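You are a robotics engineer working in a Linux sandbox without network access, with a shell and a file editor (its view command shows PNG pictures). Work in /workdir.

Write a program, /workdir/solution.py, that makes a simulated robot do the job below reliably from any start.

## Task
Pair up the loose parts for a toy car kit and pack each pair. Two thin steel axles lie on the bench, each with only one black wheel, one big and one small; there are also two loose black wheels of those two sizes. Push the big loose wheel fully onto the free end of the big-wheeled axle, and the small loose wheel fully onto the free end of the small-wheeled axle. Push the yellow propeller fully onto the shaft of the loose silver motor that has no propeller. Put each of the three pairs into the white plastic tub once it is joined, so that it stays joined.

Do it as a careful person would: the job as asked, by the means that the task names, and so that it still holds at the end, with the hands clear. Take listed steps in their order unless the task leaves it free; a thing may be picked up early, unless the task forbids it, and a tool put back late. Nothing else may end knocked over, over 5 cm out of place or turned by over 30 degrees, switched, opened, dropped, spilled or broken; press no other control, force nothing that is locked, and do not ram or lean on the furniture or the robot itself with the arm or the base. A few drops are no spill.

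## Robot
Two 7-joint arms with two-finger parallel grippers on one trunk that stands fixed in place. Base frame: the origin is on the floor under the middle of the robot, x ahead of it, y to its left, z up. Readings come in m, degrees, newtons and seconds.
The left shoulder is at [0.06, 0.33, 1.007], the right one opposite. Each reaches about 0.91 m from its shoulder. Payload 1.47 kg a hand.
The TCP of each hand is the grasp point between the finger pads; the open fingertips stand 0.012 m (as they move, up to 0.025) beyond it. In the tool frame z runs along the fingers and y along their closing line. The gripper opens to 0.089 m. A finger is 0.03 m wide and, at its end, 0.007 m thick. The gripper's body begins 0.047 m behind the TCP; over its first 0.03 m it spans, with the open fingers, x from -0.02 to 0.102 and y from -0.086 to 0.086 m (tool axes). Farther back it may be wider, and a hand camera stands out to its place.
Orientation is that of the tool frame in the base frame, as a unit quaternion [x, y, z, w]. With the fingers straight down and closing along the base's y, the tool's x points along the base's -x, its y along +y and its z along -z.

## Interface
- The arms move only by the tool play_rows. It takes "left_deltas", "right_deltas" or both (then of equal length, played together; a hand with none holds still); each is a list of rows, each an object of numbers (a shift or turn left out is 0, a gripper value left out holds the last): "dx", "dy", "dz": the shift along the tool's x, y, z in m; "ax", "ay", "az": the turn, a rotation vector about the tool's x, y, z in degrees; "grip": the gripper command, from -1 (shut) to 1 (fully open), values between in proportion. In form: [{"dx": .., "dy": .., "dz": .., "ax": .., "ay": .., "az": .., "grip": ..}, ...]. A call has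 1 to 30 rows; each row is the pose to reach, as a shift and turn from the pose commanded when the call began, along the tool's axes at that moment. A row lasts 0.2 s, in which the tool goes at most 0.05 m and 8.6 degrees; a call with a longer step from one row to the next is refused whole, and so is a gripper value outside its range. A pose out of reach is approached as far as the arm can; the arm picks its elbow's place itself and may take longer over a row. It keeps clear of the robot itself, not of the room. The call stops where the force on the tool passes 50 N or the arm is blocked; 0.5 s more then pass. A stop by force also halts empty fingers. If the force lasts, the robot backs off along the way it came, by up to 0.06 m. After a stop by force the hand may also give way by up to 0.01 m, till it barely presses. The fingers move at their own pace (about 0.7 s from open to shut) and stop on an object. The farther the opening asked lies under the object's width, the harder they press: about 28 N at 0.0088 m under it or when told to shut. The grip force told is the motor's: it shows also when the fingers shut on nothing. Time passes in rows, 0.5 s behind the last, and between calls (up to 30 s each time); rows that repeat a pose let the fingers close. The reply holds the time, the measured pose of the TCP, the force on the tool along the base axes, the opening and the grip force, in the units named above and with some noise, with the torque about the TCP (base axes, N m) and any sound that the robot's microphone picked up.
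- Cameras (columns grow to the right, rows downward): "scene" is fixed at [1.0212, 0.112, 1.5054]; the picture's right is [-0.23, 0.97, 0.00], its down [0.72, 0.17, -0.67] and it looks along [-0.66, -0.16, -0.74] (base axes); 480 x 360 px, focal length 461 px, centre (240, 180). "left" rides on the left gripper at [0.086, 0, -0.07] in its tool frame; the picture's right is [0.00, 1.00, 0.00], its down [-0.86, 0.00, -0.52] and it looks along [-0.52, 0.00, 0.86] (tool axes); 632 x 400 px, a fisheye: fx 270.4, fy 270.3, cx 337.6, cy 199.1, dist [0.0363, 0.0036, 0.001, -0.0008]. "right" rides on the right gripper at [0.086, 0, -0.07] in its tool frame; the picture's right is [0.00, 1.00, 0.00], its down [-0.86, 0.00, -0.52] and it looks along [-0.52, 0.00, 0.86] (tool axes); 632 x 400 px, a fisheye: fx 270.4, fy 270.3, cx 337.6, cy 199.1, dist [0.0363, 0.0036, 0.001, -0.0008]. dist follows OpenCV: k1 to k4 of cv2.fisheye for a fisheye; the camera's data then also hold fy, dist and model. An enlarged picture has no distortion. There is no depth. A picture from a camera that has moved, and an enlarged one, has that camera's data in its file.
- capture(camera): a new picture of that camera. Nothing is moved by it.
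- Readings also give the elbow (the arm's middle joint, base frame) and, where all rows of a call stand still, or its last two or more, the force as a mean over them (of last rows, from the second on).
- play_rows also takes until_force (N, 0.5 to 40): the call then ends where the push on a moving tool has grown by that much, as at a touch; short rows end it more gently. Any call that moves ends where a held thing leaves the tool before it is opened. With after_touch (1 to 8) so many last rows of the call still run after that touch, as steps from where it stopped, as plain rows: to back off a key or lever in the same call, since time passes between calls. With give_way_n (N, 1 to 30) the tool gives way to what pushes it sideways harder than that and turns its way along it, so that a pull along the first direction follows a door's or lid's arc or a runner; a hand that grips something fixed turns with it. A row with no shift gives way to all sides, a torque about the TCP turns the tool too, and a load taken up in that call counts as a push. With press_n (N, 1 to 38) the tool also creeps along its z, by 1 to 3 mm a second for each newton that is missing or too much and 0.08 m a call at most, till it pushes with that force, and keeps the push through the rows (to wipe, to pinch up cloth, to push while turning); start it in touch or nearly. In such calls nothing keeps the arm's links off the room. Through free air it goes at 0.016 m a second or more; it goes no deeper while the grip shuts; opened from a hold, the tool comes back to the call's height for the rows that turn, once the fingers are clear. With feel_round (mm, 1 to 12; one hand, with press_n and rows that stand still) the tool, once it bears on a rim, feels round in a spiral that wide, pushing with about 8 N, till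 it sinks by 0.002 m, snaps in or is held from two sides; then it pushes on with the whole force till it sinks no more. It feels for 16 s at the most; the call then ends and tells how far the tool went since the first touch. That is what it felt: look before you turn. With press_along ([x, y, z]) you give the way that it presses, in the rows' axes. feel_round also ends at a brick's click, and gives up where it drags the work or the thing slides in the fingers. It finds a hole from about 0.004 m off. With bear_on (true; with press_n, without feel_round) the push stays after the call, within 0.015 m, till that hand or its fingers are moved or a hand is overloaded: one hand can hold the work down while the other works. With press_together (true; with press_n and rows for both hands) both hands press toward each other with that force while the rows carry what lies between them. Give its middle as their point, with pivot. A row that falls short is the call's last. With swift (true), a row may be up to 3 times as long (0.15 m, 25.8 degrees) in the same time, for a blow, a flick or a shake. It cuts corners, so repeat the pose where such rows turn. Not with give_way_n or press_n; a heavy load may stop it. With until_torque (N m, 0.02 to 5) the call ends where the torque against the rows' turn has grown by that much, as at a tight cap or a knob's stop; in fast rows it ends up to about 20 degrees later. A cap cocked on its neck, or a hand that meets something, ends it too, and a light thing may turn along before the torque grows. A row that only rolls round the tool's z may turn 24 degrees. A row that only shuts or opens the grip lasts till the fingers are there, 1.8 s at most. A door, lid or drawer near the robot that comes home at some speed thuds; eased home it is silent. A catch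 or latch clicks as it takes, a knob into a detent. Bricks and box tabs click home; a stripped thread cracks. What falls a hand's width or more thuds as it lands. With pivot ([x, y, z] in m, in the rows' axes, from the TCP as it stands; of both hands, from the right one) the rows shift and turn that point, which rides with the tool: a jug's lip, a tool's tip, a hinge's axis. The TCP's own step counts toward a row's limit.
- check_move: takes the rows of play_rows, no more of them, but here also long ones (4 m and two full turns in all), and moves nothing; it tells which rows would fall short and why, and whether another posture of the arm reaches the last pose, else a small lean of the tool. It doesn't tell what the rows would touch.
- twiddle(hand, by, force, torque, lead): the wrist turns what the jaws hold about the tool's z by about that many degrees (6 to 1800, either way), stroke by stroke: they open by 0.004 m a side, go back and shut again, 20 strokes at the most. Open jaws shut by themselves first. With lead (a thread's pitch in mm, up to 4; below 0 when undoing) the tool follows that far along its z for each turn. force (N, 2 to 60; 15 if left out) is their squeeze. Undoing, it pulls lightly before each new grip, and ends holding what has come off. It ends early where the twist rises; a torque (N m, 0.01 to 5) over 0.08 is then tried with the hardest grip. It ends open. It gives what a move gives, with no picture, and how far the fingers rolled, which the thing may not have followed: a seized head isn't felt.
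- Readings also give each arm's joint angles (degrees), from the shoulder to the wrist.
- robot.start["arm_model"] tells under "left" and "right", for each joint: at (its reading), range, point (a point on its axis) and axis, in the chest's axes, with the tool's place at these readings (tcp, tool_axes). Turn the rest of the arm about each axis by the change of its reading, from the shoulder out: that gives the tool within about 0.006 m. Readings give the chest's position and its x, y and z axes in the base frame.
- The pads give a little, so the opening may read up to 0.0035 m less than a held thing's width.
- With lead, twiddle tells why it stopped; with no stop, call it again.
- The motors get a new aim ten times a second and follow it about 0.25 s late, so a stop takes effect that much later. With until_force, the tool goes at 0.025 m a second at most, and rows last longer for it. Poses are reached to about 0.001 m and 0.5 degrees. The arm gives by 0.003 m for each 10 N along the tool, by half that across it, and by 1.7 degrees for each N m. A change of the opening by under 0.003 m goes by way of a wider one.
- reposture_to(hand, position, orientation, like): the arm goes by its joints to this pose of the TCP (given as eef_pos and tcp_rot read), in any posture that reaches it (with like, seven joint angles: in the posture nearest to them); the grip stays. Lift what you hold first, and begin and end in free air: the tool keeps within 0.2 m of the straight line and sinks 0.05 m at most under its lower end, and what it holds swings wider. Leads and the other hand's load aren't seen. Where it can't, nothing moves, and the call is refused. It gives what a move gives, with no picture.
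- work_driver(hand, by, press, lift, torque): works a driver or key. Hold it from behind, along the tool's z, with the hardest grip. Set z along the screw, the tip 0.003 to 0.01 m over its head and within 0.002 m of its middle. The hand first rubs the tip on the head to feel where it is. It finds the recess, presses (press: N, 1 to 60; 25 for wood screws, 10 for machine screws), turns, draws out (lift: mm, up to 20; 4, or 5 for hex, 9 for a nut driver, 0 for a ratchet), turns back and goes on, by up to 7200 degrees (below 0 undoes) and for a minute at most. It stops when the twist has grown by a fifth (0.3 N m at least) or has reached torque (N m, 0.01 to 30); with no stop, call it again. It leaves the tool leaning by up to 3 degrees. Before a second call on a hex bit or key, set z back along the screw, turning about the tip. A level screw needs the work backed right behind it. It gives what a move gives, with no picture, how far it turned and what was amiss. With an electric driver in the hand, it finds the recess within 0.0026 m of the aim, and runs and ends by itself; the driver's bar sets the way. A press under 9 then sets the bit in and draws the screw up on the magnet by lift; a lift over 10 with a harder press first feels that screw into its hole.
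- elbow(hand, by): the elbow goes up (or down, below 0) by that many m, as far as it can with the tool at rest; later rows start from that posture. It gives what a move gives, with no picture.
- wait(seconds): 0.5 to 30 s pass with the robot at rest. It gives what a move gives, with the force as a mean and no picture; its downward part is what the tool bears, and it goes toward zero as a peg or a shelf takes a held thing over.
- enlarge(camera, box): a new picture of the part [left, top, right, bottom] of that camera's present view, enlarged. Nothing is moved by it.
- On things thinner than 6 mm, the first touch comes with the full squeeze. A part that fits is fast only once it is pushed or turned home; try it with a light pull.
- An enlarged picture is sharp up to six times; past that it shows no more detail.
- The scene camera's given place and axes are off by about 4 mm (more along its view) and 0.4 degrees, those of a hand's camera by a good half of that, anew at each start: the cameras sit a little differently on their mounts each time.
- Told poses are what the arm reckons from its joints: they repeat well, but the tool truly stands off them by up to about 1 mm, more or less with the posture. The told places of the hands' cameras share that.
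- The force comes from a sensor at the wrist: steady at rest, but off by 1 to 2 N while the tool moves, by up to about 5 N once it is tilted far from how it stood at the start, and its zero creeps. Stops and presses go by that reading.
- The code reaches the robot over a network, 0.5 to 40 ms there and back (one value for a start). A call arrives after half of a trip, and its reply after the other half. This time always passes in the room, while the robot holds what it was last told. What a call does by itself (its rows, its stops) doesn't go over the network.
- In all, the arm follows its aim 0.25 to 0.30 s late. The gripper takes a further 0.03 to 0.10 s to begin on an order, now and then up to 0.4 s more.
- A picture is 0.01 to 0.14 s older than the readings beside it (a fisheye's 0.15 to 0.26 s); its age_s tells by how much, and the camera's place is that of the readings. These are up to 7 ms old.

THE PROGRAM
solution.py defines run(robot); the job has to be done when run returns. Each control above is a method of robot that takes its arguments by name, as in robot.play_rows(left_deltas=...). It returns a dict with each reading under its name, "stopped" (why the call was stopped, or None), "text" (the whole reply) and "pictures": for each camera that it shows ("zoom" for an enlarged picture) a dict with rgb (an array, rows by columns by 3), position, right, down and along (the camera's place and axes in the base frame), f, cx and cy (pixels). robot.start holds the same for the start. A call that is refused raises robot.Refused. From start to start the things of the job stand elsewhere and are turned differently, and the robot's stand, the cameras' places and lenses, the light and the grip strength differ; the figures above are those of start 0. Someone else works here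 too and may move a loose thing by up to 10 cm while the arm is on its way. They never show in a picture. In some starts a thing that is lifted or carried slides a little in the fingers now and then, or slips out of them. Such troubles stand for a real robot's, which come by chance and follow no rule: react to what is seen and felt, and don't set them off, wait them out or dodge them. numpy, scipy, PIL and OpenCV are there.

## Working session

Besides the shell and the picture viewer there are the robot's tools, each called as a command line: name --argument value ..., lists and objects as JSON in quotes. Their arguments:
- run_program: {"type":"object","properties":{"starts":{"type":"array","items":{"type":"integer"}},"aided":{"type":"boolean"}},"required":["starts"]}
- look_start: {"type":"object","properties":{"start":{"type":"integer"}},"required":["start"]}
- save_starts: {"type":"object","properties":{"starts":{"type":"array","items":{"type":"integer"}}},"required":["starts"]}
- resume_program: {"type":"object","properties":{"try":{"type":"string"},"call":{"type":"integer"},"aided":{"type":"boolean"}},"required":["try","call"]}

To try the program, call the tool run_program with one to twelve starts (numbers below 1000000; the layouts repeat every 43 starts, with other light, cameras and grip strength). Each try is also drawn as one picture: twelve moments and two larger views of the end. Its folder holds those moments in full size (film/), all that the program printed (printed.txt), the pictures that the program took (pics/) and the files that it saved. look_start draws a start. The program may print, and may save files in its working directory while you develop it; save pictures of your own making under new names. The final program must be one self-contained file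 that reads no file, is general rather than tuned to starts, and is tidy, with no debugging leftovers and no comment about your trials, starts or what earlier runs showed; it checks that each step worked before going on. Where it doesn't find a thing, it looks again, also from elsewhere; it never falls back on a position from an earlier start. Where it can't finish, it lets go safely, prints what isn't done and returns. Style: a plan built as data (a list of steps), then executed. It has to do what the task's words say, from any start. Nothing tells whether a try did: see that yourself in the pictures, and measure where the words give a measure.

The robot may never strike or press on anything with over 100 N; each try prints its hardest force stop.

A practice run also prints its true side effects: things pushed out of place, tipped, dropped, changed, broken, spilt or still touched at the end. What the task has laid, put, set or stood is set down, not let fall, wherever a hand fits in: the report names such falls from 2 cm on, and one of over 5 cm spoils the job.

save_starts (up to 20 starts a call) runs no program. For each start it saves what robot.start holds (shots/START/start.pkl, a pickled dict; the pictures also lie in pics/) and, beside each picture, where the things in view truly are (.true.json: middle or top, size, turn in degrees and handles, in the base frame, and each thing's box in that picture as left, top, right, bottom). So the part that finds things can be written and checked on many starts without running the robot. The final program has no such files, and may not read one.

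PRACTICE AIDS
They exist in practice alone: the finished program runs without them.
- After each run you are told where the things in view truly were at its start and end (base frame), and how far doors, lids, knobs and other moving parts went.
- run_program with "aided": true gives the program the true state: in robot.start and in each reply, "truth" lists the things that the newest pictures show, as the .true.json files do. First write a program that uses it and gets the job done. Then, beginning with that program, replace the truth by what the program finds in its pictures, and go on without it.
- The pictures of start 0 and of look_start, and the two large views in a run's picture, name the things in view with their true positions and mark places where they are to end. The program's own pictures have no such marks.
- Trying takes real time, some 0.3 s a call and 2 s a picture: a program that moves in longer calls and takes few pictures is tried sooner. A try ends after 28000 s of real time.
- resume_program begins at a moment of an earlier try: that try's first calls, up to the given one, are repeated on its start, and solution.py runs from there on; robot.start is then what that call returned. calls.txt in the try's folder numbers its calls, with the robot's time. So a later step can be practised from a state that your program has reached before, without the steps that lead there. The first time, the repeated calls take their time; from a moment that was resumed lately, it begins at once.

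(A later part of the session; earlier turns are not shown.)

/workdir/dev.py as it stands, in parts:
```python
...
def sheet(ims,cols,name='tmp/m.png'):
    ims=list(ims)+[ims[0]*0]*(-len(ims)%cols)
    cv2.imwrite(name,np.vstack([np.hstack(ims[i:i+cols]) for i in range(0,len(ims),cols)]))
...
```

View /workdir/tmp/m.png

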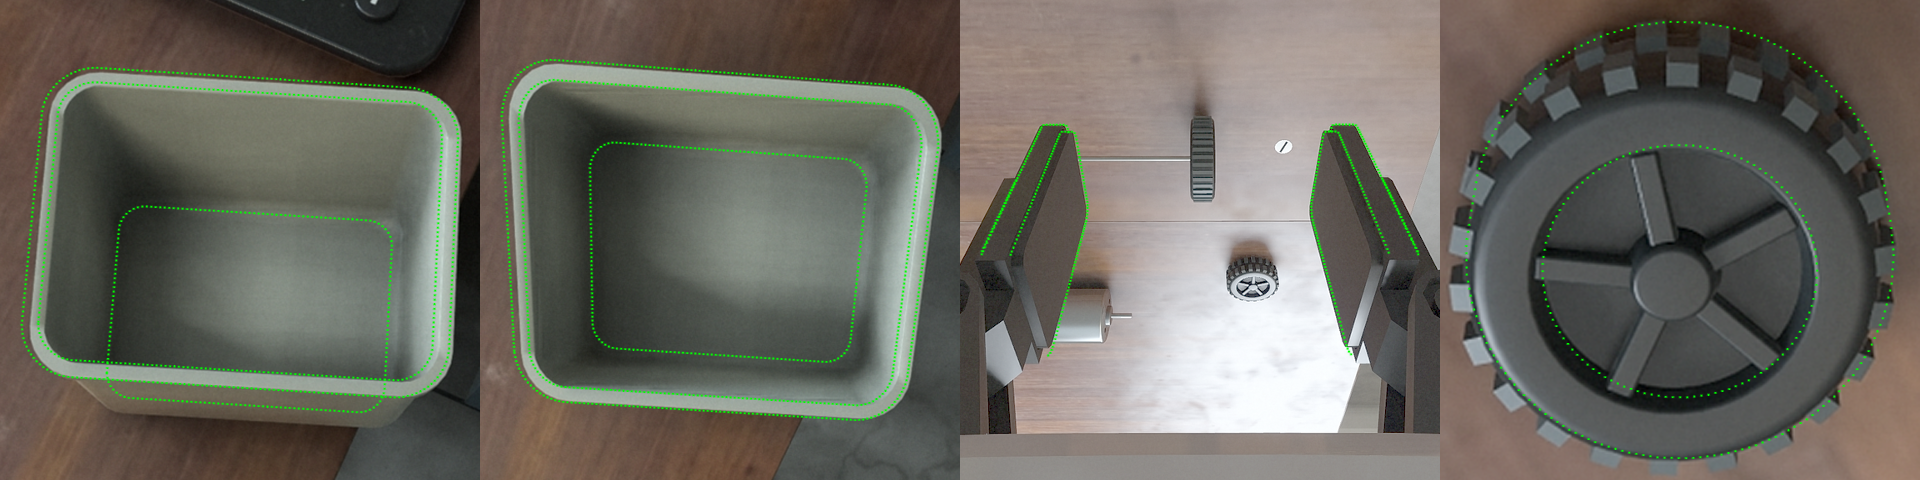

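```bash
cd /workdir && ls && cat src/a_geometry.py src/b_models.py
```

```text
ba.py
base.py
dev.py
fitprop.py
kin.py
mont.py
pics
runs
shots
solution.py
src
start0
summ.py
t1.py
t2.py
tmp
import itertools
from dataclasses import dataclass

import cv2
import numpy as np
from scipy.spatial import ConvexHull
from scipy.spatial.transform import Rotation

# ------------------------------------------------------------------ geometry
# Lengths are in millimetres and angles in degrees; a pose is a 4 x 4 matrix.

X, Y, Z = np.eye(3)
HANDS = ("left", "right")
OTHER = {"left": "right", "right": "left"}
SIDE = {"left": 1, "right": -1}


def unit(v):
    v = np.asarray(v, float)
    return v / np.maximum(np.linalg.norm(v, axis=-1, keepdims=True), 1e-12)


def shift(v):
    pose = np.eye(4)
    pose[:3, 3] = v
    return pose


def turn(rotation_vector):
    pose = np.eye(4)
    pose[:3, :3] = cv2.Rodrigues(np.radians(np.asarray(rotation_vector, float)))[0]
    return pose


def turned(pose, rotation_vector, about=None):
    """The pose turned about a point (its own origin if none), in outer axes."""
    about = pose[:3, 3] if about is None else about
    return shift(about) @ turn(rotation_vector) @ shift(-about) @ pose


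def frame(origin, z_axis, x_hint):
    pose = shift(origin)
    z_axis = unit(z_axis)
    y_axis = unit(np.cross(z_axis, x_hint))
    pose[:3, :3] = np.c_[np.cross(y_axis, z_axis), y_axis, z_axis]
    return pose


def inverse(pose):
    return np.linalg.inv(pose)


def apply(pose, points):
    return np.asarray(points, float) @ pose[:3, :3].T + pose[:3, 3]


def rotation_of(pose):
    return Rotation.from_matrix(pose[:3, :3]).as_rotvec(degrees=True)


def angle_between(a, b):
    return float(np.degrees(np.arccos(np.clip(unit(a) @ unit(b), -1, 1))))


def distance(a, b):
    """Shift and turn between two poses."""
    step = inverse(a) @ b
    return np.linalg.norm(step[:3, 3]), np.linalg.norm(rotation_of(step))


def level(yaw):
    return np.array([np.cos(np.radians(yaw)), np.sin(np.radians(yaw)), 0.0])


def at_height(pose, height):
    return shift((height - pose[2, 3]) * Z) @ pose


def finger_reach(opening):
    """How far the fingertips stand beyond the TCP; they swing on links."""
    return np.sqrt(55.0 ** 2 - (opening / 2 - 9.0) ** 2) - 29.5


# -------------------------------------------------------------------- shapes
# A part's z runs along its axis, toward the end that mates.


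class Solid:
    """A convex body; `weight` is how much its outline counts in a fit."""

    def __init__(self, points, weight=1.0):
        hull = ConvexHull(points)
        self.points = np.asarray(points, float)[hull.vertices]
        self.planes = np.unique(hull.equations.round(4), axis=0)
        self.weight = weight

    def placed(self, pose):
        return Solid(apply(pose, self.points), self.weight)

    def hides(self, eye, points, margin):
        """Which of the points lie behind or within this body, seen from the eye."""
        at_eye = self.planes[:, :3] @ eye + self.planes[:, 3] - margin
        rate = (points - eye) @ self.planes[:, :3].T + 1e-9
        crossing = -at_eye / rate
        enter = np.where(rate < 0, crossing, 0).max(axis=1)
        leave = np.where(rate > 0, crossing, 1).min(axis=1)
        return enter < np.minimum(leave, 1)


def circle(radius, z, count=40):
    a = np.linspace(0, 2 * np.pi, count, endpoint=False)
    return np.c_[radius * np.cos(a), radius * np.sin(a), np.full(count, float(z))]


def lathe(*profile, weight=1.0):
    return Solid(np.vstack([circle(radius, z) for radius, z in profile]), weight)


def rounded_rectangle(half_x, half_y, radius, z):
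    points = apply(turn(4.5 * Z), circle(radius, z))
    return points + np.sign(points) * [half_x - radius, half_y - radius, 0]


@dataclass(frozen=True, eq=False)
class Shape:
    name: str
    kind: str
    colour: str
    solids: tuple
    creases: tuple = ()   # closed edges that show besides the outline
    radius: float = 0.0   # of the round body
    mouth: float = 0.0    # z of the shaft's tip or of the hole's entrance

    @property
    def points(self):
        return np.vstack([solid.points for solid in self.solids])


HOLE_DEPTH = 5.5
AXLE_TIP = 64.0


def tyre(radius):
    side = ((radius - 3, 5.0), (radius - 1.2, 4.5), (radius - 0.3, 3.6))
    return lathe(*side, *((r, -z) for r, z in side))


def wheel(size, radius):
    return Shape(f"{size} loose wheel", "wheel", "black", (tyre(radius),), (), radius, 5.0)


def axle(size, radius):
    rod = lathe((1, 5), (1, AXLE_TIP), weight=2.0)
    return Shape(f"{size}-wheeled axle", "axle", "black", (tyre(radius), rod), (), radius, AXLE_TIP)


def motor():
    can = lathe((12.9, -19), (13.7, -18.2), (13.7, 18.2), (12.9, 19))
    bearings = lathe((4.8, -21.5), (4.8, 21.5))
    rod = lathe((1, 21.5), (1, 33.5), weight=3.0)
    creases = (circle(13.4, 18.9), circle(13.4, -18.9))
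    return Shape("motor", "motor", "silver", (can, bearings, rod), creases, 13.7, 33.5)


def propeller():
    radius, half_width, rise = np.array([
        (4.5, 5.2, 3.7), (7, 7.1, 3.7), (10, 8.9, 3.7), (13, 10.3, 3.8), (16, 11.2, 3.8),
        (19, 11.7, 3.7), (22, 11.6, 3.6), (25, 11.0, 3.3), (28, 9.7, 2.8), (30, 8.4, 2.4),
        (32, 6.6, 1.8), (33.8, 4.2, 1.1), (34.2, 0, 0)]).T
    blade = Solid(np.vstack([np.c_[radius, side * half_width, side * rise + face]
                             for side in (1, -1) for face in (-0.4, 0.2)]))
    hub = lathe((5.3, 5), (4.9, -1.5), (4, -3.6), (2, -4.8), weight=0.5)
    blades = [blade.placed(turn(120 * k * Z)) for k in range(3)]
    return Shape("propeller", "propeller", "yellow", (*blades, hub), (), 34.2, 5.0)


def seat_of(shaft, hub):
    """Pose of the pushed-on part in the shaft part's frame."""
    return shift((shaft.mouth + hub.mouth - HOLE_DEPTH) * Z) @ turn(180 * X)


def fingers(opening):
    """The two fingers in the tool's frame."""
    tip = finger_reach(opening)
    solids = []
    for side in (1, -1):
        for inner, outer, half_width, start, end in ((0, 2.5, 14.2, 1, 38), (2.5, 7, 15, 0, 40),
                                                     (7, 12, 8, 8, 40)):
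            face = rounded_rectangle(half_width, (end - start) / 2, 4, 0)
            z = face[:, 1] + tip - (start + end) / 2
            solids.append(Solid(np.vstack([
                np.c_[face[:, 0], np.full(len(z), side * (opening / 2 + y)), z] for y in (inner, outer)])))
    return Shape("fingers", "fingers", "black", tuple(solids))


TUB_HEIGHT = 70.0
TUB = Shape("tub", "tub", "white",
            (Solid(np.vstack([rounded_rectangle(60, 45, 14, TUB_HEIGHT), rounded_rectangle(52, 37, 12, 0)]), 0.0),),
            (rounded_rectangle(60, 45, 14, TUB_HEIGHT), rounded_rectangle(55, 40, 9, TUB_HEIGHT)))
BIG_WHEEL, BIG_AXLE = wheel("big", 18.0), axle("big", 18.0)
SMALL_WHEEL, SMALL_AXLE = wheel("small", 14.4), axle("small", 14.4)
MOTOR, PROPELLER = motor(), propeller()
```

```bash
cd /workdir && cat src/c1_fit.py src/d_motion.py dev.py
```

```text
# ------------------------------------------------- fitting shapes to pictures


def blur(image, sigma):
    return cv2.GaussianBlur(image, (0, 0), sigma)


def sample(image, pixels):
    return cv2.remap(image, (pixels - 0.5).astype(np.float32), None, cv2.INTER_LINEAR,
                     borderMode=cv2.BORDER_REPLICATE)


class View:
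    """A picture with its camera."""

    def __init__(self, rgb, pose, focal, centre, fisheye=None):
        self.rgb, self.pose, self.fisheye = rgb, pose, fisheye
        self.focal, self.centre = np.array(focal, float), np.array(centre, float)
        self.size = np.array(rgb.shape[1::-1])
        self.eye = pose[:3, 3]
        self.tones = blur(np.log(rgb.astype(np.float32) + 20), 0.9)

    @classmethod
    def of(cls, picture, correction):
        pose = frame(1000 * np.array(picture["position"]), picture["along"], picture["right"])
        return cls(picture["rgb"], pose @ correction, (picture["f"], picture.get("fy", picture["f"])),
                   (picture["cx"], picture["cy"]),
                   picture["dist"] if picture.get("model") == "fisheye" else None)

    def project(self, points):
        p = (np.asarray(points, float) - self.eye) @ self.pose[:3, :3]
        if self.fisheye is None:
            return self.centre + self.focal * p[..., :2] / np.maximum(p[..., 2:], 1)
        angle = np.arctan2(np.linalg.norm(p[..., :2], axis=-1), p[..., 2])
        bent = angle * np.polyval([*self.fisheye[::-1], 1], angle ** 2)
        return self.centre + self.focal * unit(p[..., :2]) * bent[..., None]

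    def scale(self, point):
        """Pixels to the millimetre at that place."""
        return self.focal[0] / np.linalg.norm(point - self.eye)


def outline(shape, pose, view, blockers=()):
    """Points on the shape's visible edges, with their normals in the picture and weights."""
    loops = [(crease, 1.0) for crease in shape.creases]
    for solid in shape.solids:
        if solid.weight:
            pixels = view.project(apply(pose, solid.points)).astype(np.float32)
            loops.append((solid.points[cv2.convexHull(pixels, returnPoints=False).ravel()], solid.weight))
    rows = []
    for loop, weight in loops:
        loop = np.vstack([loop, loop[:1]])
        sides = np.diff(view.project(apply(pose, loop)), axis=0)
        run = np.r_[0, np.cumsum(np.linalg.norm(sides, axis=1))]
        at = np.arange(0.5, run[-1], max(4.0, run[-1] / 400))
        along = unit(sides)[np.searchsorted(run, at) - 1]
        points = np.stack([np.interp(at, run, column) for column in loop.T], axis=1)
        rows.append(np.c_[points, along[:, 1], -along[:, 0], np.full(len(at), weight)])
    rows = np.vstack(rows)
    points = apply(pose, rows[:, :3])
    pixels = view.project(points)
    seen = ((pixels > 4) & (pixels < view.size - 4)).all(axis=1)
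    for body, place, margin in [(shape, pose, -0.15), *((b, p, 1.0) for b, p in blockers)]:
        eye, local = apply(inverse(place), view.eye), apply(inverse(place), points)
        for solid in body.solids:
            seen[seen] = ~solid.hides(eye, local[seen], margin)
    return points[seen], rows[seen, 3:5], rows[seen, 5]


def edge_strength(shape, view, pixels, normals, reach):
    """How edge-like the picture is, 0 to 1, at each pixel step along each normal."""
    steps = np.arange(-reach - 1, reach + 2)[None, :, None]
    tangents = normals[:, None, ::-1] * [1, -1]
    tones = np.mean([sample(view.tones, pixels[:, None] + steps * normals[:, None] + aside * tangents)
                     for aside in (-3, -1, 1, 3)], axis=0)
    change = tones[:, 2:] - tones[:, :-2]
    if shape.colour == "yellow":
        contrast = np.maximum(change[..., 2] - change[..., 1], 0)
    else:
        grey = change.mean(axis=2)
        contrast = np.hypot(grey, 2 * (change[..., 0] - grey))
    return contrast / (contrast + 0.1)


def nearest_edges(strength, reach):
    """For each profile: the offset of the best edge near its middle, and its strength."""
    steps = np.arange(-reach + 1, reach)
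    before, here, after = strength[:, :-2], strength[:, 1:-1], strength[:, 2:]
    peaks = np.where((here >= before) & (here > after), here, 0)
    best = np.arange(len(here)), np.argmax(peaks * np.exp(-(steps / reach) ** 2), axis=1)
    between = (after - before)[best] / np.maximum(2 * (2 * here - before - after)[best], 1e-6)
    return steps[best[1]] + np.clip(between, -0.5, 0.5), peaks[best]


def best_shift(shape, pose, view, span, blockers=()):
    """The shift across the view, of up to `span`, that lays the outline on most edges."""
    points, normals, weights = outline(shape, pose, view, blockers)
    if len(points) < 10:
        return np.zeros(3)
    scale = view.scale(pose[:3, 3])
    reach = int(span * scale) + 1
    strength = edge_strength(shape, view, view.project(points), normals, reach) ** 2
    strength = cv2.dilate(strength, np.ones((1, 3)))
    grid = np.array([g for g in itertools.product(np.arange(-reach, reach + 1, 1.5), repeat=2)
                     if np.hypot(*g) <= reach])
    columns = np.rint(grid @ normals.T).astype(int) + reach
    score = strength[np.arange(len(points)), columns] @ weights
    return view.pose[:3, :2] @ grid[np.argmax(score)] / scale


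def fit(shape, pose, views, expected, axes, spread, blockers=(), slack=None, starts=None,
        reaches=(2.5, 2.5, 1.6, 1.2, 0.8, 0.6, 0.6)):
    """Refine a pose on the pictures' edges; returns it and, per view, how well it lies on them.

    `spread` tells how far the pose may stray from `expected`, along and about `axes`.
    `slack` gives each view a 3 x 3 matrix: the ways in which its camera may be misplaced.
    """
    count = len(views)
    slack = slack or [0.3 * np.eye(3)] * count
    offsets = np.zeros((count, 3)) if starts is None else np.array(starts, float)
    stiffness = np.kron(np.eye(2), axes[:3, :3].T) / np.array(spread, float)[:, None]
    support = np.zeros(count)
    for reach_mm in reaches:
        origin = pose[:3, 3]
        prior = np.zeros((6 + 3 * count,) * 2)
        prior[:6, :6] = stiffness
        rows, misses, trust = [np.zeros((0, len(prior)))], [[]], [[]]
        for k, view in enumerate(views):
            own = slice(6 + 3 * k, 9 + 3 * k)
            prior[own, own] = np.linalg.inv(slack[k])
            moved = shift(offsets[k])
            points, normals, weights = outline(shape, moved @ pose, view, blockers)
            support[k] = 0
            if len(points) < 10:
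                continue
            pixels, scale = view.project(points), view.scale(origin)
            reach = max(3, int(reach_mm * scale + 1))
            miss, strength = nearest_edges(edge_strength(shape, view, pixels, normals, reach), reach)
            slope = np.stack([((view.project(points + 0.01 * e) - pixels) * normals).sum(axis=1)
                              for e in (X, Y, Z)], axis=1) / (0.01 * scale)
            row = np.zeros((len(points), len(prior)))
            row[:, :3] = row[:, own] = slope
            row[:, 3:6] = np.radians(np.cross(points - offsets[k] - origin, slope))
            clear = np.clip((strength - 0.2) / 0.3, 0, 1)
            rows.append(row)
            misses.append(miss / scale)
            trust.append(weights * clear)
            support[k] = np.average(clear * np.exp(-(miss / max(2.0, 0.6 * scale)) ** 2), weights=weights)
        rows, misses, trust = np.vstack(rows), np.concatenate(misses), np.concatenate(trust)
        strayed = np.r_[origin - expected[:3, 3], rotation_of(pose @ inverse(expected)), offsets.ravel()]
        step = np.zeros(len(prior))
        for tolerance in reach_mm * np.array([1.0, 0.5, 0.3, 0.3]):
            weighted = rows.T * (10 * trust / (1 + ((misses - rows @ step) / tolerance) ** 2))
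            step = np.linalg.solve(weighted @ rows + prior.T @ prior, weighted @ misses - prior.T @ prior @ strayed)
        pose = shift(step[:3]) @ turned(pose, step[3:6])
        offsets += step[6:].reshape(-1, 3)
    return pose, support


# -------------------------------------------------------------------- motion


class Trouble(Exception):
    """A step did not work out."""


class Kinematics:
    """One arm's joints, to choose postures with the elbow up."""

    def __init__(self, model, chest):
        self.axes = unit(np.array(model["axis"]) @ chest[:3, :3].T)
        self.points = apply(chest, 1000 * np.array(model["point"]))
        self.zero = np.array(model["at"], float)
        self.low, self.high = np.array(model["range"], float).T
        tool = shift(1000 * np.array(model["tcp"]))
        tool[:3, :3] = np.array(model["tool_axes"]).T
        self.tool = chest @ tool

    def forward(self, joints):
        """The tool's pose and its Jacobian."""
        pose, axes, points = np.eye(4), [], []
        for axis, point, change in zip(self.axes, self.points, joints - self.zero):
            axes.append(pose[:3, :3] @ axis)
            points.append(apply(pose, point))
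            pose = pose @ turned(np.eye(4), axis * change, point)
        pose = pose @ self.tool
        linear = np.radians(np.cross(axes, pose[:3, 3] - np.array(points)))
        return pose, np.c_[linear, axes].T

    def solve(self, goal):
        """Joint angles for the pose, clear of limits and full stretch, or None."""
        low, high = self.low + 6, self.high - 6
        low[3], low[5], low[6], high[6] = 34, -60, -720, 720
        weight = np.array([1, 1, 1, 4, 4, 4.0])
        free = [0, 1, 3, 4, 5, 6]
        for swivel in (0, 25, -25):
            joints = np.array([25, 20, swivel, 90, 0, 65, 0.0])
            roll = (inverse(self.forward(joints)[0]) @ goal)[:2, :2]
            roll = np.arctan2(roll[1, 0] - roll[0, 1], roll[0, 0] + roll[1, 1])
            joints[6] = np.degrees(roll) * np.sign(self.axes[6] @ self.tool[:3, 2])
            for _ in range(25):
                pose, jacobian = self.forward(joints)
                error = weight * np.r_[goal[:3, 3] - pose[:3, 3], rotation_of(goal @ inverse(pose))]
                if np.linalg.norm(error) < 0.5:
                    break
                j = jacobian[:, free] * weight[:, None]
                step = np.linalg.solve(j.T @ j + 0.05 * np.eye(6), j.T @ error)
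                joints[free] += step * min(1, 25 / np.abs(step).max())
                joints = np.clip(joints, low, high)
            else:
                return None
            joints[6] = (joints[6] + 180) % 360 - 180
            if self.low[6] + 8 < joints[6] < self.high[6] - 8:
                return joints
        return None


class Arms:
    """The robot's controls in terms of poses."""

    def __init__(self, robot):
        self.robot = robot
        self.state = robot.start
        self.sounds = []
        chest = shift(1000 * np.array(self.state["chest position"]))
        chest[:3, :3] = np.array(self.state["chest axes"]).T
        self.kinematics = {h: Kinematics(robot.start["arm_model"][h], chest) for h in HANDS}

    def pose(self, hand):
        pose = shift(1000 * np.array(self.state[hand + "_eef_pos"]))
        pose[:3, :3] = Rotation.from_quat(self.state[hand + "_tcp_rot"]).as_matrix()
        return pose

    def opening(self, hand):
        return 1000 * self.state[hand + "_width"]

    def force(self, hand):
        return np.array(self.state.get(hand + "_mean force", self.state[hand + "_force"]))

    def reaches(self, hand, *poses):
        return all(self.kinematics[hand].solve(pose) is not None for pose in poses)

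    def call(self, control, **arguments):
        """Run one control; returns why it was stopped, or None."""
        try:
            self.state = getattr(self.robot, control)(**arguments)
        except self.robot.Refused as refusal:
            raise Trouble(f"a move was refused: {refusal}") from None
        if self.state.get("heard"):
            self.sounds.append(str(self.state["heard"]))
        return self.state["stopped"]

    def rows(self, hand, goal, count):
        step = inverse(self.pose(hand)) @ goal
        whole = np.r_[step[:3, 3] / 1000, rotation_of(step)]
        keys = ("dx", "dy", "dz", "ax", "ay", "az")
        return [dict(zip(keys, (whole * (i + 1) / count).tolist())) for i in range(count)]

    def glide(self, hand, goal, pace=35.0, rest=0, opening=None, touch=None):
        """Go straight, by `pace` a row at most; returns whether a touch ended the move."""
        length, angle = distance(self.pose(hand), goal)
        count = int(min(max(length / pace, angle / 8) + 1, 30 - rest))
        rows = self.rows(hand, goal, count)
        rows += [dict(rows[-1]) for _ in range(rest)]
        if opening is not None:
            rows[0]["grip"] = self.grip_value(opening)
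        arguments = {hand + "_deltas": rows}
        if touch:
            arguments["until_force"] = touch
        stopped = self.call("play_rows", **arguments)
        if stopped and not (touch and "as was asked" in stopped):
            raise Trouble(stopped)
        return bool(stopped)

    def swing(self, hand, goal):
        """Go by the joints, through free air, into a posture with the elbow up."""
        joints = self.kinematics[hand].solve(goal)
        if joints is None:
            raise Trouble(f"a pose is out of the {hand} arm's reach")
        stopped = self.call(
            "reposture_to", hand=hand, position=(goal[:3, 3] / 1000).tolist(),
            orientation=Rotation.from_matrix(goal[:3, :3]).as_quat().tolist(), like=joints.tolist())
        if stopped:
            raise Trouble(stopped)

    @staticmethod
    def grip_value(opening):
        return float(np.clip(opening / 44.5 - 1, -1, 1))

    def grip(self, hand, opening):
        self.call("play_rows", **{hand + "_deltas": [{"grip": self.grip_value(opening)}]})


import glob,pickle,time,sys
for f in sorted(glob.glob('/workdir/src/[a-y]*.py')): exec(compile(open(f).read(),f,'exec'))
np.set_printoptions(precision=2,suppress=True,linewidth=170)
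def draw(view,items,blockers=(),crop=None,size=None,gamma=0.7):
    im=((view.rgb[...,::-1]/255.)**gamma*255).astype('u1').copy(); allp=[]
    for shape,pose in items:
        allp.append(view.project(outline(shape,pose,view,blockers)[0]))
    p=np.vstack(allp+[np.zeros((0,2))])
    if crop and len(p):
        c=(p.min(0)+p.max(0))/2; h=(p.max(0)-p.min(0)).max()/2*crop; lo=c-h; s=size/(2*h)
    else: lo=np.zeros(2); s=(size or im.shape[1])/im.shape[1]
    size=size or im.shape[1]
    im=cv2.warpAffine(im,np.array([[s,0,(.5-lo[0])*s-.5],[0,s,(.5-lo[1])*s-.5]]),(size,size),flags=cv2.INTER_CUBIC)
    for q in p: cv2.circle(im,tuple((((q-lo)*s-.5)*16).astype(int).tolist()),8,(0,255,0),-1,cv2.LINE_AA,4)
    return im
def sheet(ims,cols,name='tmp/m.png'):
    ims=list(ims)+[ims[0]*0]*(-len(ims)%cols)
    cv2.imwrite(name,np.vstack([np.hstack(ims[i:i+cols]) for i in range(0,len(ims),cols)]))
def toolpose(r,h):
    p=shift(1000*np.array(r[h+'_eef_pos'])); p[:3,:3]=Rotation.from_quat(r[h+'_tcp_rot']).as_matrix(); return p
```

```bash
cd /workdir && cat solution.py | tail -n 150; cat t2.py; ls runs; nproc; free -g
```

```text
        self.zero = np.array(model["at"], float)
        self.low, self.high = np.array(model["range"], float).T
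        tool = shift(1000 * np.array(model["tcp"]))
        tool[:3, :3] = np.array(model["tool_axes"]).T
        self.tool = chest @ tool

    def forward(self, joints):
        """The tool's pose and its Jacobian."""
        pose, axes, points = np.eye(4), [], []
        for axis, point, change in zip(self.axes, self.points, joints - self.zero):
            axes.append(pose[:3, :3] @ axis)
            points.append(apply(pose, point))
            pose = pose @ turned(np.eye(4), axis * change, point)
        pose = pose @ self.tool
        linear = np.radians(np.cross(axes, pose[:3, 3] - np.array(points)))
        return pose, np.c_[linear, axes].T

    def solve(self, goal):
        """Joint angles for the pose, clear of limits and full stretch, or None."""
        low, high = self.low + 6, self.high - 6
        low[3], low[5], low[6], high[6] = 34, -60, -720, 720
        weight = np.array([1, 1, 1, 4, 4, 4.0])
        free = [0, 1, 3, 4, 5, 6]
        for swivel in (0, 25, -25):
            joints = np.array([25, 20, swivel, 90, 0, 65, 0.0])
            roll = (inverse(self.forward(joints)[0]) @ goal)[:2, :2]
            roll = np.arctan2(roll[1, 0] - roll[0, 1], roll[0, 0] + roll[1, 1])
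            joints[6] = np.degrees(roll) * np.sign(self.axes[6] @ self.tool[:3, 2])
            for _ in range(25):
                pose, jacobian = self.forward(joints)
                error = weight * np.r_[goal[:3, 3] - pose[:3, 3], rotation_of(goal @ inverse(pose))]
                if np.linalg.norm(error) < 0.5:
                    break
                j = jacobian[:, free] * weight[:, None]
                step = np.linalg.solve(j.T @ j + 0.05 * np.eye(6), j.T @ error)
                joints[free] += step * min(1, 25 / np.abs(step).max())
                joints = np.clip(joints, low, high)
            else:
                return None
            joints[6] = (joints[6] + 180) % 360 - 180
            if self.low[6] + 8 < joints[6] < self.high[6] - 8:
                return joints
        return None


class Arms:
    """The robot's controls in terms of poses."""

    def __init__(self, robot):
        self.robot = robot
        self.state = robot.start
        self.sounds = []
        chest = shift(1000 * np.array(self.state["chest position"]))
        chest[:3, :3] = np.array(self.state["chest axes"]).T
        self.kinematics = {h: Kinematics(robot.start["arm_model"][h], chest) for h in HANDS}

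    def pose(self, hand):
        pose = shift(1000 * np.array(self.state[hand + "_eef_pos"]))
        pose[:3, :3] = Rotation.from_quat(self.state[hand + "_tcp_rot"]).as_matrix()
        return pose

    def opening(self, hand):
        return 1000 * self.state[hand + "_width"]

    def force(self, hand):
        return np.array(self.state.get(hand + "_mean force", self.state[hand + "_force"]))

    def reaches(self, hand, *poses):
        return all(self.kinematics[hand].solve(pose) is not None for pose in poses)

    def call(self, control, **arguments):
        """Run one control; returns why it was stopped, or None."""
        try:
            self.state = getattr(self.robot, control)(**arguments)
        except self.robot.Refused as refusal:
            raise Trouble(f"a move was refused: {refusal}") from None
        if self.state.get("heard"):
            self.sounds.append(str(self.state["heard"]))
        return self.state["stopped"]

    def rows(self, hand, goal, count):
        step = inverse(self.pose(hand)) @ goal
        whole = np.r_[step[:3, 3] / 1000, rotation_of(step)]
        keys = ("dx", "dy", "dz", "ax", "ay", "az")
        return [dict(zip(keys, (whole * (i + 1) / count).tolist())) for i in range(count)]

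    def glide(self, hand, goal, pace=35.0, rest=0, opening=None, touch=None):
        """Go straight, by `pace` a row at most; returns whether a touch ended the move."""
        length, angle = distance(self.pose(hand), goal)
        count = int(min(max(length / pace, angle / 8) + 1, 30 - rest))
        rows = self.rows(hand, goal, count)
        rows += [dict(rows[-1]) for _ in range(rest)]
        if opening is not None:
            rows[0]["grip"] = self.grip_value(opening)
        arguments = {hand + "_deltas": rows}
        if touch:
            arguments["until_force"] = touch
        stopped = self.call("play_rows", **arguments)
        if stopped and not (touch and "as was asked" in stopped):
            raise Trouble(stopped)
        return bool(stopped)

    def swing(self, hand, goal):
        """Go by the joints, through free air, into a posture with the elbow up."""
        joints = self.kinematics[hand].solve(goal)
        if joints is None:
            raise Trouble(f"a pose is out of the {hand} arm's reach")
        stopped = self.call(
            "reposture_to", hand=hand, position=(goal[:3, 3] / 1000).tolist(),
            orientation=Rotation.from_matrix(goal[:3, :3]).as_quat().tolist(), like=joints.tolist())
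        if stopped:
            raise Trouble(stopped)

    @staticmethod
    def grip_value(opening):
        return float(np.clip(opening / 44.5 - 1, -1, 1))

    def grip(self, hand, opening):
        self.call("play_rows", **{hand + "_deltas": [{"grip": self.grip_value(opening)}]})


np.set_printoptions(precision=1,suppress=True)
def run(robot):
    a=Arms(robot); h='right'; log=open('log.txt','w')
    T={t['name']:t for t in robot.start['truth']}
    off=(np.array(T['big wheel set']['centre'])-[.598,.1,.798])*1000
    def prop():
        T.update({t['name']:t for t in robot.capture(camera=h)['truth']}); t=T['yellow propeller']
        d=t['yaw']+90
        return shift(np.array(t['centre'])*[1000,1000,0]+780*Z)@turn(Z*d)@shift([-2,-5,0])@turn(Z*100)
    def rep(tag):
        prop(); t=T['yellow propeller']
        print(tag,a.state['time'],round(a.pose(h)[2,3]-finger_reach(a.opening(h)),1),apply(inverse(a.pose(h)),np.array(t['centre'])*1000),t['yaw'],t['tilt'],round(a.opening(h),1),a.state[h+'_gripper_force'],a.force(h)[2],file=log,flush=True)
    a.swing(h,frame(np.array([660,0,880])+off,-Z,level(40)))
    print(a.state['time'],a.state['right_joint angles'],a.pose(h)[:3,3],file=log)
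    for name,d,up in[('touch',-30,0),('up1',-30,1.2),('touch',-18,0),('up1',-18,1.2),('up2',-18,2.2)]:
      try:
        P=prop(); mid=apply(P,[5,9,0]); xa=P[:3,:3]@level(d+90)
        if xa@level(40)<-.3: xa=-xa
        g=frame(mid+Z*finger_reach(68),-Z,xa)
        a.glide(h,shift(Z*30)@g,opening=70); a.glide(h,shift(Z*4)@g,pace=10)
        a.glide(h,shift(-Z*5)@g,pace=1,touch=3)
        z0=a.pose(h)[2,3]-finger_reach(a.opening(h))
        if up: a.glide(h,shift(Z*(up+1))@a.pose(h))
        a.grip(h,58); rep(f'{name}{d} z0={z0:.1f} soft')
        a.grip(h,0)
        a.glide(h,shift(Z*25)@a.pose(h),pace=8); rep('    lift')
        a.glide(h,shift(Z*3)@g,pace=8)
      except Trouble as e: print(e,file=log)
      a.glide(h,a.pose(h)); a.grip(h,75); a.glide(h,shift(Z*70)@g)
from dev import *
from scipy.optimize import minimize
D=pickle.load(open('runs/011_start6/data.pkl','rb')); BA=pickle.load(open('tmp/ba6.pkl','rb'))
def V(d): x=BA[d['hand']]; return View.of(d['zoom'],shift(x[:3])@turn(x[3:6]))
def score(sh,pose,v,bl=()):
    p,n,w=outline(sh,pose,v,bl); s=edge_strength(sh,v,v.project(p),n,0); return np.average(s[:,0],weights=w)
def coord(f,x,steps):
    x=np.array(x,float); b=f(x)
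    for st in steps:
        for i in range(len(x)):
            for sg in(1,-1):
                while True:
                    y=x.copy(); y[i]+=sg*st; s=f(y)
                    if s>b: x,b=y,s
                    else: break
    return x,b
ims=[]
vs=[V(d) for d in D if d['tag']=='tub']; pose=frame([605,-296.5,780],Z,level(111))
def tub(x): return Shape('t','tub','white',(),(rounded_rectangle(x[0],x[1],x[2],69.5),rounded_rectangle(x[0]-x[3],x[1]-x[3],x[2]-x[3],70)))
def f(x):
    sh=tub(x); p,_=fit(sh,pose,vs,pose,np.eye(4),[1,1,.01,.01,.01,1],reaches=(1.5,1)); return np.mean([score(sh,p,v) for v in vs])
x,b=coord(f,[62.5,47.5,15,4.5],[1,.5,.25]); print('tub',x,b)
sh=tub(x); sh=Shape('t','tub','white',(),sh.creases+(rounded_rectangle(53,38,10,2),))
ims+=[draw(vs[k],[(sh,pose)],crop=1.1,size=480,gamma=1) for k in(0,1)]
F=[d for d in D if d['tag']=='fingers'][1:4]
def fing(opening,x):
    tip=finger_reach(opening); solids=[]
    for side in(1,-1):
        for inner,outer,hw,start,end,w in((x[0],2.5,x[1],x[2],42,1),(2.5,x[3],x[4],x[5],42,1),(7,x[6],x[7],x[8],42,1),(0,25,15,37,60,0)):
            face=rounded_rectangle(hw,(end-start)/2,4,0); z=face[:,1]+tip-(start+end)/2
            solids.append(Solid(np.vstack([np.c_[face[:,0],np.full(len(z),side*(opening/2+y)),z] for y in(inner,outer)]),w))
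    return Shape('f','f','black',tuple(solids))
FV=[(V(d),d['read']['left_width']*1000,toolpose(d['read'],'left')) for d in F]
def f(x):
    o=[]
    for v,w,p in FV:
        o.append(score(fing(w,x),p@shift([0,x[9],0]),v))
    return np.mean(o)
x,b=coord(f,[0,14.2,1,7,15,0,12,8,10.5,0],[.4,.2,.1]); print('fing',x,b)
for v,w,p in FV:
    q,s=fit(fing(w,x),p,[v],p,p,[3,3,3,.3,.3,.3],slack=[np.eye(3)*.001]); print(w,(inverse(p)@q)[:3,3],rotation_of(inverse(p)@q),s)
ims.append(draw(FV[0][0],[(fing(FV[0][1],x),FV[0][2])],crop=1.1,size=480,gamma=.45))
for tag,pose,R in(('sw',frame([490,200,785],-Z,X),14.4),('bw',frame([490,-20,785],-Z,X),18)):
    vs=[V(d) for d in D if d['tag']==tag]
    def wh(x):
        side=((x[0],5),(x[1],x[2]),(x[3],x[4]))
        return Shape('w','wheel','black',(lathe(*side,*((r,-z) for r,z in side)),),(circle(x[5],-4.9),))
    def f(x):
        sh=wh(x); return np.mean([score(sh,fit(sh,pose,[v],pose,np.eye(4),[2,2,.1,.1,.1,.1],slack=[np.eye(3)*.001],reaches=(2,1.2,.8,.6))[0],v) for v in vs])
    x,b=coord(f,[R-3,R-1.4,4.5,R-.4,3.6,R*.62],[.3,.15]); print(tag,x,b)
    if tag=='sw': sh=wh(x); ims.append(draw(vs[2],[(sh,fit(sh,pose,vs[2:],pose,np.eye(4),[2,2,.1,.1,.1,.1])[0])],crop=1.1,size=480))
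sheet(ims,4)
004_start0
005_start0
006_start0
007_start0
008_start0
009_start0
010_start1
010_start10
010_start2
010_start4
010_start6
010_start7
010_start8
010_start9
011_start6
012_start6
012_start7
012_start8
2
               total        used        free      shared  buff/cache   available
Mem:               3           0           3           0           0           3
Swap:              0           0           0
```

```bash
cd /workdir && cat > t3.py <<'E'
from dev import *
ims=[]
for s in (1,2,4,6):
    D=pickle.load(open(f'runs/010_start{s}/data.pkl','rb'))
    if s==1:
        print([(d['tag'],d['hand']) for d in D])
        for t in D[0]['truth']: print(t)
        print({k:v for k,v in D[0]['wide'].items() if k!='rgb'}); print({k:v for k,v in (D[0]['zoom'] or {}).items() if k!='rgb'})
        print({k:v for k,v in D[0]['read'].items()})
    for d in D:
        if d['tag']=='survey': ims.append(d['wide']['rgb'][...,::-1])
sheet(ims[:6],2)
E
python t3.py; cat start0/pics/000_left.json
```

```text
[('survey', 'left'), ('survey', 'right'), ('hover big wheel set', 'left'), ('grasp big wheel set', 'left'), ('lift big wheel set', 'left'), ('hover big pull-off wheel', 'right'), ('grasp big pull-off wheel', 'right'), ('lift big pull-off wheel', 'right'), ('join0.04 big pull-off wheel', 'left'), ('join0.04 big pull-off wheel', 'right'), ('join0.02 big pull-off wheel', 'left'), ('join0.02 big pull-off wheel', 'right'), ('back', 'left'), ('hover can motor', 'left'), ('grasp can motor', 'left'), ('lift can motor', 'left'), ('hover yellow propeller', 'right'), ('grasp yellow propeller', 'right'), ('lift yellow propeller', 'right'), ('join0.04 yellow propeller', 'left'), ('join0.04 yellow propeller', 'right'), ('join0.02 yellow propeller', 'left'), ('join0.02 yellow propeller',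 'right')]
big wheel set
tub for flat batteries
small wheel set
can motor
big pull-off wheel
small pull-off wheel
yellow propeller
kitchen scale tare button
red switch rocker
red rocker switch
fan car
kitchen scale
pink car propeller
battery clip
front car wheels
rear car wheels
{'position': array([0.51, 0.2 , 1.07]), 'right': array([-0.,  1., -0.]), 'down': array([0.86, 0.  , 0.52]), 'along': array([ 0.52, -0.  , -0.86]), 'f': 270.4, 'cx': 337.6, 'cy': 199.1, 'fy': 270.3, 'dist': array([ 0.04,  0.  ,  0.  , -0.  ]), 'model': 'fisheye', 'age_s': 0.228}
{}
{'stopped': None, 'text': "time: 2.6\nleft_eef_pos: [0.5999, 0.2004, 0.9992]\nleft_tcp_rot: [0.0, 1.0, 0.0, 0.0]\nleft_force: [-0.1, 0.1, 0.0]\nleft_mean force: [0.57, 0.04, -0.27]\nleft_ft_torque: [-0.01, -0.02, 0.0]\nleft_width: 0.0887\nleft_gripper_force: 0.0\nleft_joint angles: [46.0, 19.1, -38.8, 91.7, 12.4, 73.5, -174.8]\nleft_elbow: [0.1771, 0.256, 1.2698]\nright_eef_pos: [0.6001, -0.2003, 0.9999]\nright_tcp_rot: [0.0, 1.0, 0.0, 0.0]\nright_force: [0.5, -0.3, 0.5]\nright_mean force: [0.84, -0.17, -0.02]\nright_ft_torque: [0.05, 0.08, 0.0]\nright_width: 0.0887\nright_gripper_force: 0.0\nright_joint angles: [42.5, 18.3, -34.4, 91.6, 10.7, 73.4, -173.6]\nright_elbow: [0.1781, -0.2619, 1.2719]\nleft joints allow a turn about the tool's z of: [0.0, -360.0]\nright joints allow a turn about the tool's z of: [360.0, 0.0]\nchest position: [0.0001, -0.0001, 1.0069]\nchest axes: [[1.0, 0.0, 0.0], [0.0, 1.0, 0.0], [0.0, 0.0, 1.0]]", 'time': 2.6, 'left_eef_pos': [0.5999, 0.2004, 0.9992], 'left_tcp_rot': [0.0, 1.0, 0.0, 0.0], 'left_force': [-0.1, 0.1, 0.0], 'left_mean force': [0.57, 0.04, -0.27], 'left_ft_torque': [-0.01, -0.02, 0.0], 'left_width': 0.0887, 'left_gripper_force': 0.0, 'left_joint angles': [46.0, 19.1, -38.8, 91.7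, 12.4, 73.5, -174.8], 'left_elbow': [0.1771, 0.256, 1.2698], 'right_eef_pos': [0.6001, -0.2003, 0.9999], 'right_tcp_rot': [0.0, 1.0, 0.0, 0.0], 'right_force': [0.5, -0.3, 0.5], 'right_mean force': [0.84, -0.17, -0.02], 'right_ft_torque': [0.05, 0.08, 0.0], 'right_width': 0.0887, 'right_gripper_force': 0.0, 'right_joint angles': [42.5, 18.3, -34.4, 91.6, 10.7, 73.4, -173.6], 'right_elbow': [0.1781, -0.2619, 1.2719], "left joints allow a turn about the tool's z of": [0.0, -360.0], "right joints allow a turn about the tool's z of": [360.0, 0.0], 'chest position': [0.0001, -0.0001, 1.0069], 'chest axes': [[1.0, 0.0, 0.0], [0.0, 1.0, 0.0], [0.0, 0.0, 1.0]], 'truth': [{'name': 'big wheel set', 'centre': [0.598, 0.1, 0.798], 'size': [0.036, 0.036, 0.069], 'yaw': -90.0, 'tilt': 90, 'foot_top_z': [0.78, 0.816]}, {'name': 'tub for flat batteries', 'centre': [0.583, -0.255, 0.815], 'size': [0.12, 0.09, 0.07], 'yaw': -126.0, 'tilt': 0, 'foot_top_z': [0.78, 0.85]}, {'name': 'small wheel set', 'centre': [0.647, -0.1, 0.794], 'size': [0.029, 0.029, 0.069], 'yaw': -90.0, 'tilt': 90, 'foot_top_z': [0.78, 0.809]}, {'name': 'can motor', 'centre': [0.637, 0.22, 0.794], 'size': [0.028, 0.028, 0.057], 'yaw': -90.0, 'tilt': 90, 'foot_top_z': [0.778, 0.809]}, {'name': 'small pull-off wheel', 'centre': [0.54, 0.2, 0.785], 'size': [0.029, 0.029, 0.01], 'yaw': -90.0, 'tilt': 0, 'foot_top_z': [0.78, 0.79]}, {'name': 'kitchen scale tare button', 'centre': [0.779, -0.29, 0.799], 'handles': [[0.779, -0.29, 0.801]], 'moves': 'slides', 'axis': [0.0, 0.0, -1.0], 'now': -0.0, 'shut_open': [0.0, 0.002]}, {'name': 'big pull-off wheel', 'centre': [0.54, -0.02, 0.785], 'size': [0.036, 0.036, 0.01], 'yaw': -90.0, 'tilt': 0, 'foot_top_z': [0.78, 0.79]}, {'name': 'yellow propeller', 'centre': [0.682, 0.005, 0.785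], 'size': [0.058, 0.062, 0.01], 'yaw': -90.0, 'tilt': 0, 'foot_top_z': [0.78, 0.79]}, {'name': 'red rocker switch', 'centre': [0.792, 0.085, 0.787], 'size': [0.021, 0.018, 0.013], 'yaw': -75.0, 'tilt': 0, 'foot_top_z': [0.78, 0.793]}, {'name': 'fan car', 'centre': [0.824, 0.367, 0.82], 'size': [0.054, 0.052, 0.073], 'yaw': -139.0, 'tilt': 95, 'foot_top_z': [0.791, 0.849]}, {'name': 'kitchen scale', 'centre': [0.865, -0.235, 0.789], 'size': [0.17, 0.22, 0.018], 'yaw': -90.0, 'tilt': 0, 'foot_top_z': [0.78, 0.798]}, {'name': 'pink car propeller', 'centre': [0.86, 0.341, 0.831], 'moves': 'turns', 'axis': [0.69, -0.73, -0.01], 'pivot': [0.852, 0.35, 0.831], 'now': -0.0, 'shut_open': [0.0, 360.0]}, {'name': 'battery clip', 'centre': [0.803, 0.399, 0.806], 'size': [0.026, 0.014, 0.011], 'yaw': -139.0, 'tilt': 95, 'foot_top_z': [0.798, 0.813]}, {'name': 'front car wheels', 'centre': [0.804, 0.387, 0.794], 'moves': 'turns', 'axis': [0.75, 0.66, 0.0], 'pivot': [0.81, 0.392, 0.794], 'now': -0.1, 'shut_open': [0.0, 360.0]}, {'name': 'rear car wheels', 'centre': [0.834, 0.36, 0.798], 'moves': 'turns', 'axis': [0.75, 0.66, 0.0], 'pivot': [0.835, 0.362, 0.798], 'now': -0.1, 'shut_open': [0.0, 360.0]}, {'name': 'battery test key', 'centre': [0.86, 0.06, 0.811], 'handles': [[0.86, 0.06, 0.816]], 'moves': 'slides', 'axis': [0.0, 0.0, -1.0], 'now': -0.0, 'shut_open': [0.0, 0.003]}]}
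{"position": [0.2713, 0.161, 1.2059], "right": [0.0003, 1.0, -0.0017], "down": [0.8554, 0.0006, 0.5179], "along": [0.5179, -0.0016, -0.8554], "f": 270.4, "cx": 337.6, "cy": 199.1, "fy": 270.3, "dist": [0.0363, 0.0036, 0.001, -0.0008], "model": "fisheye", "age_s": 0.214}
```

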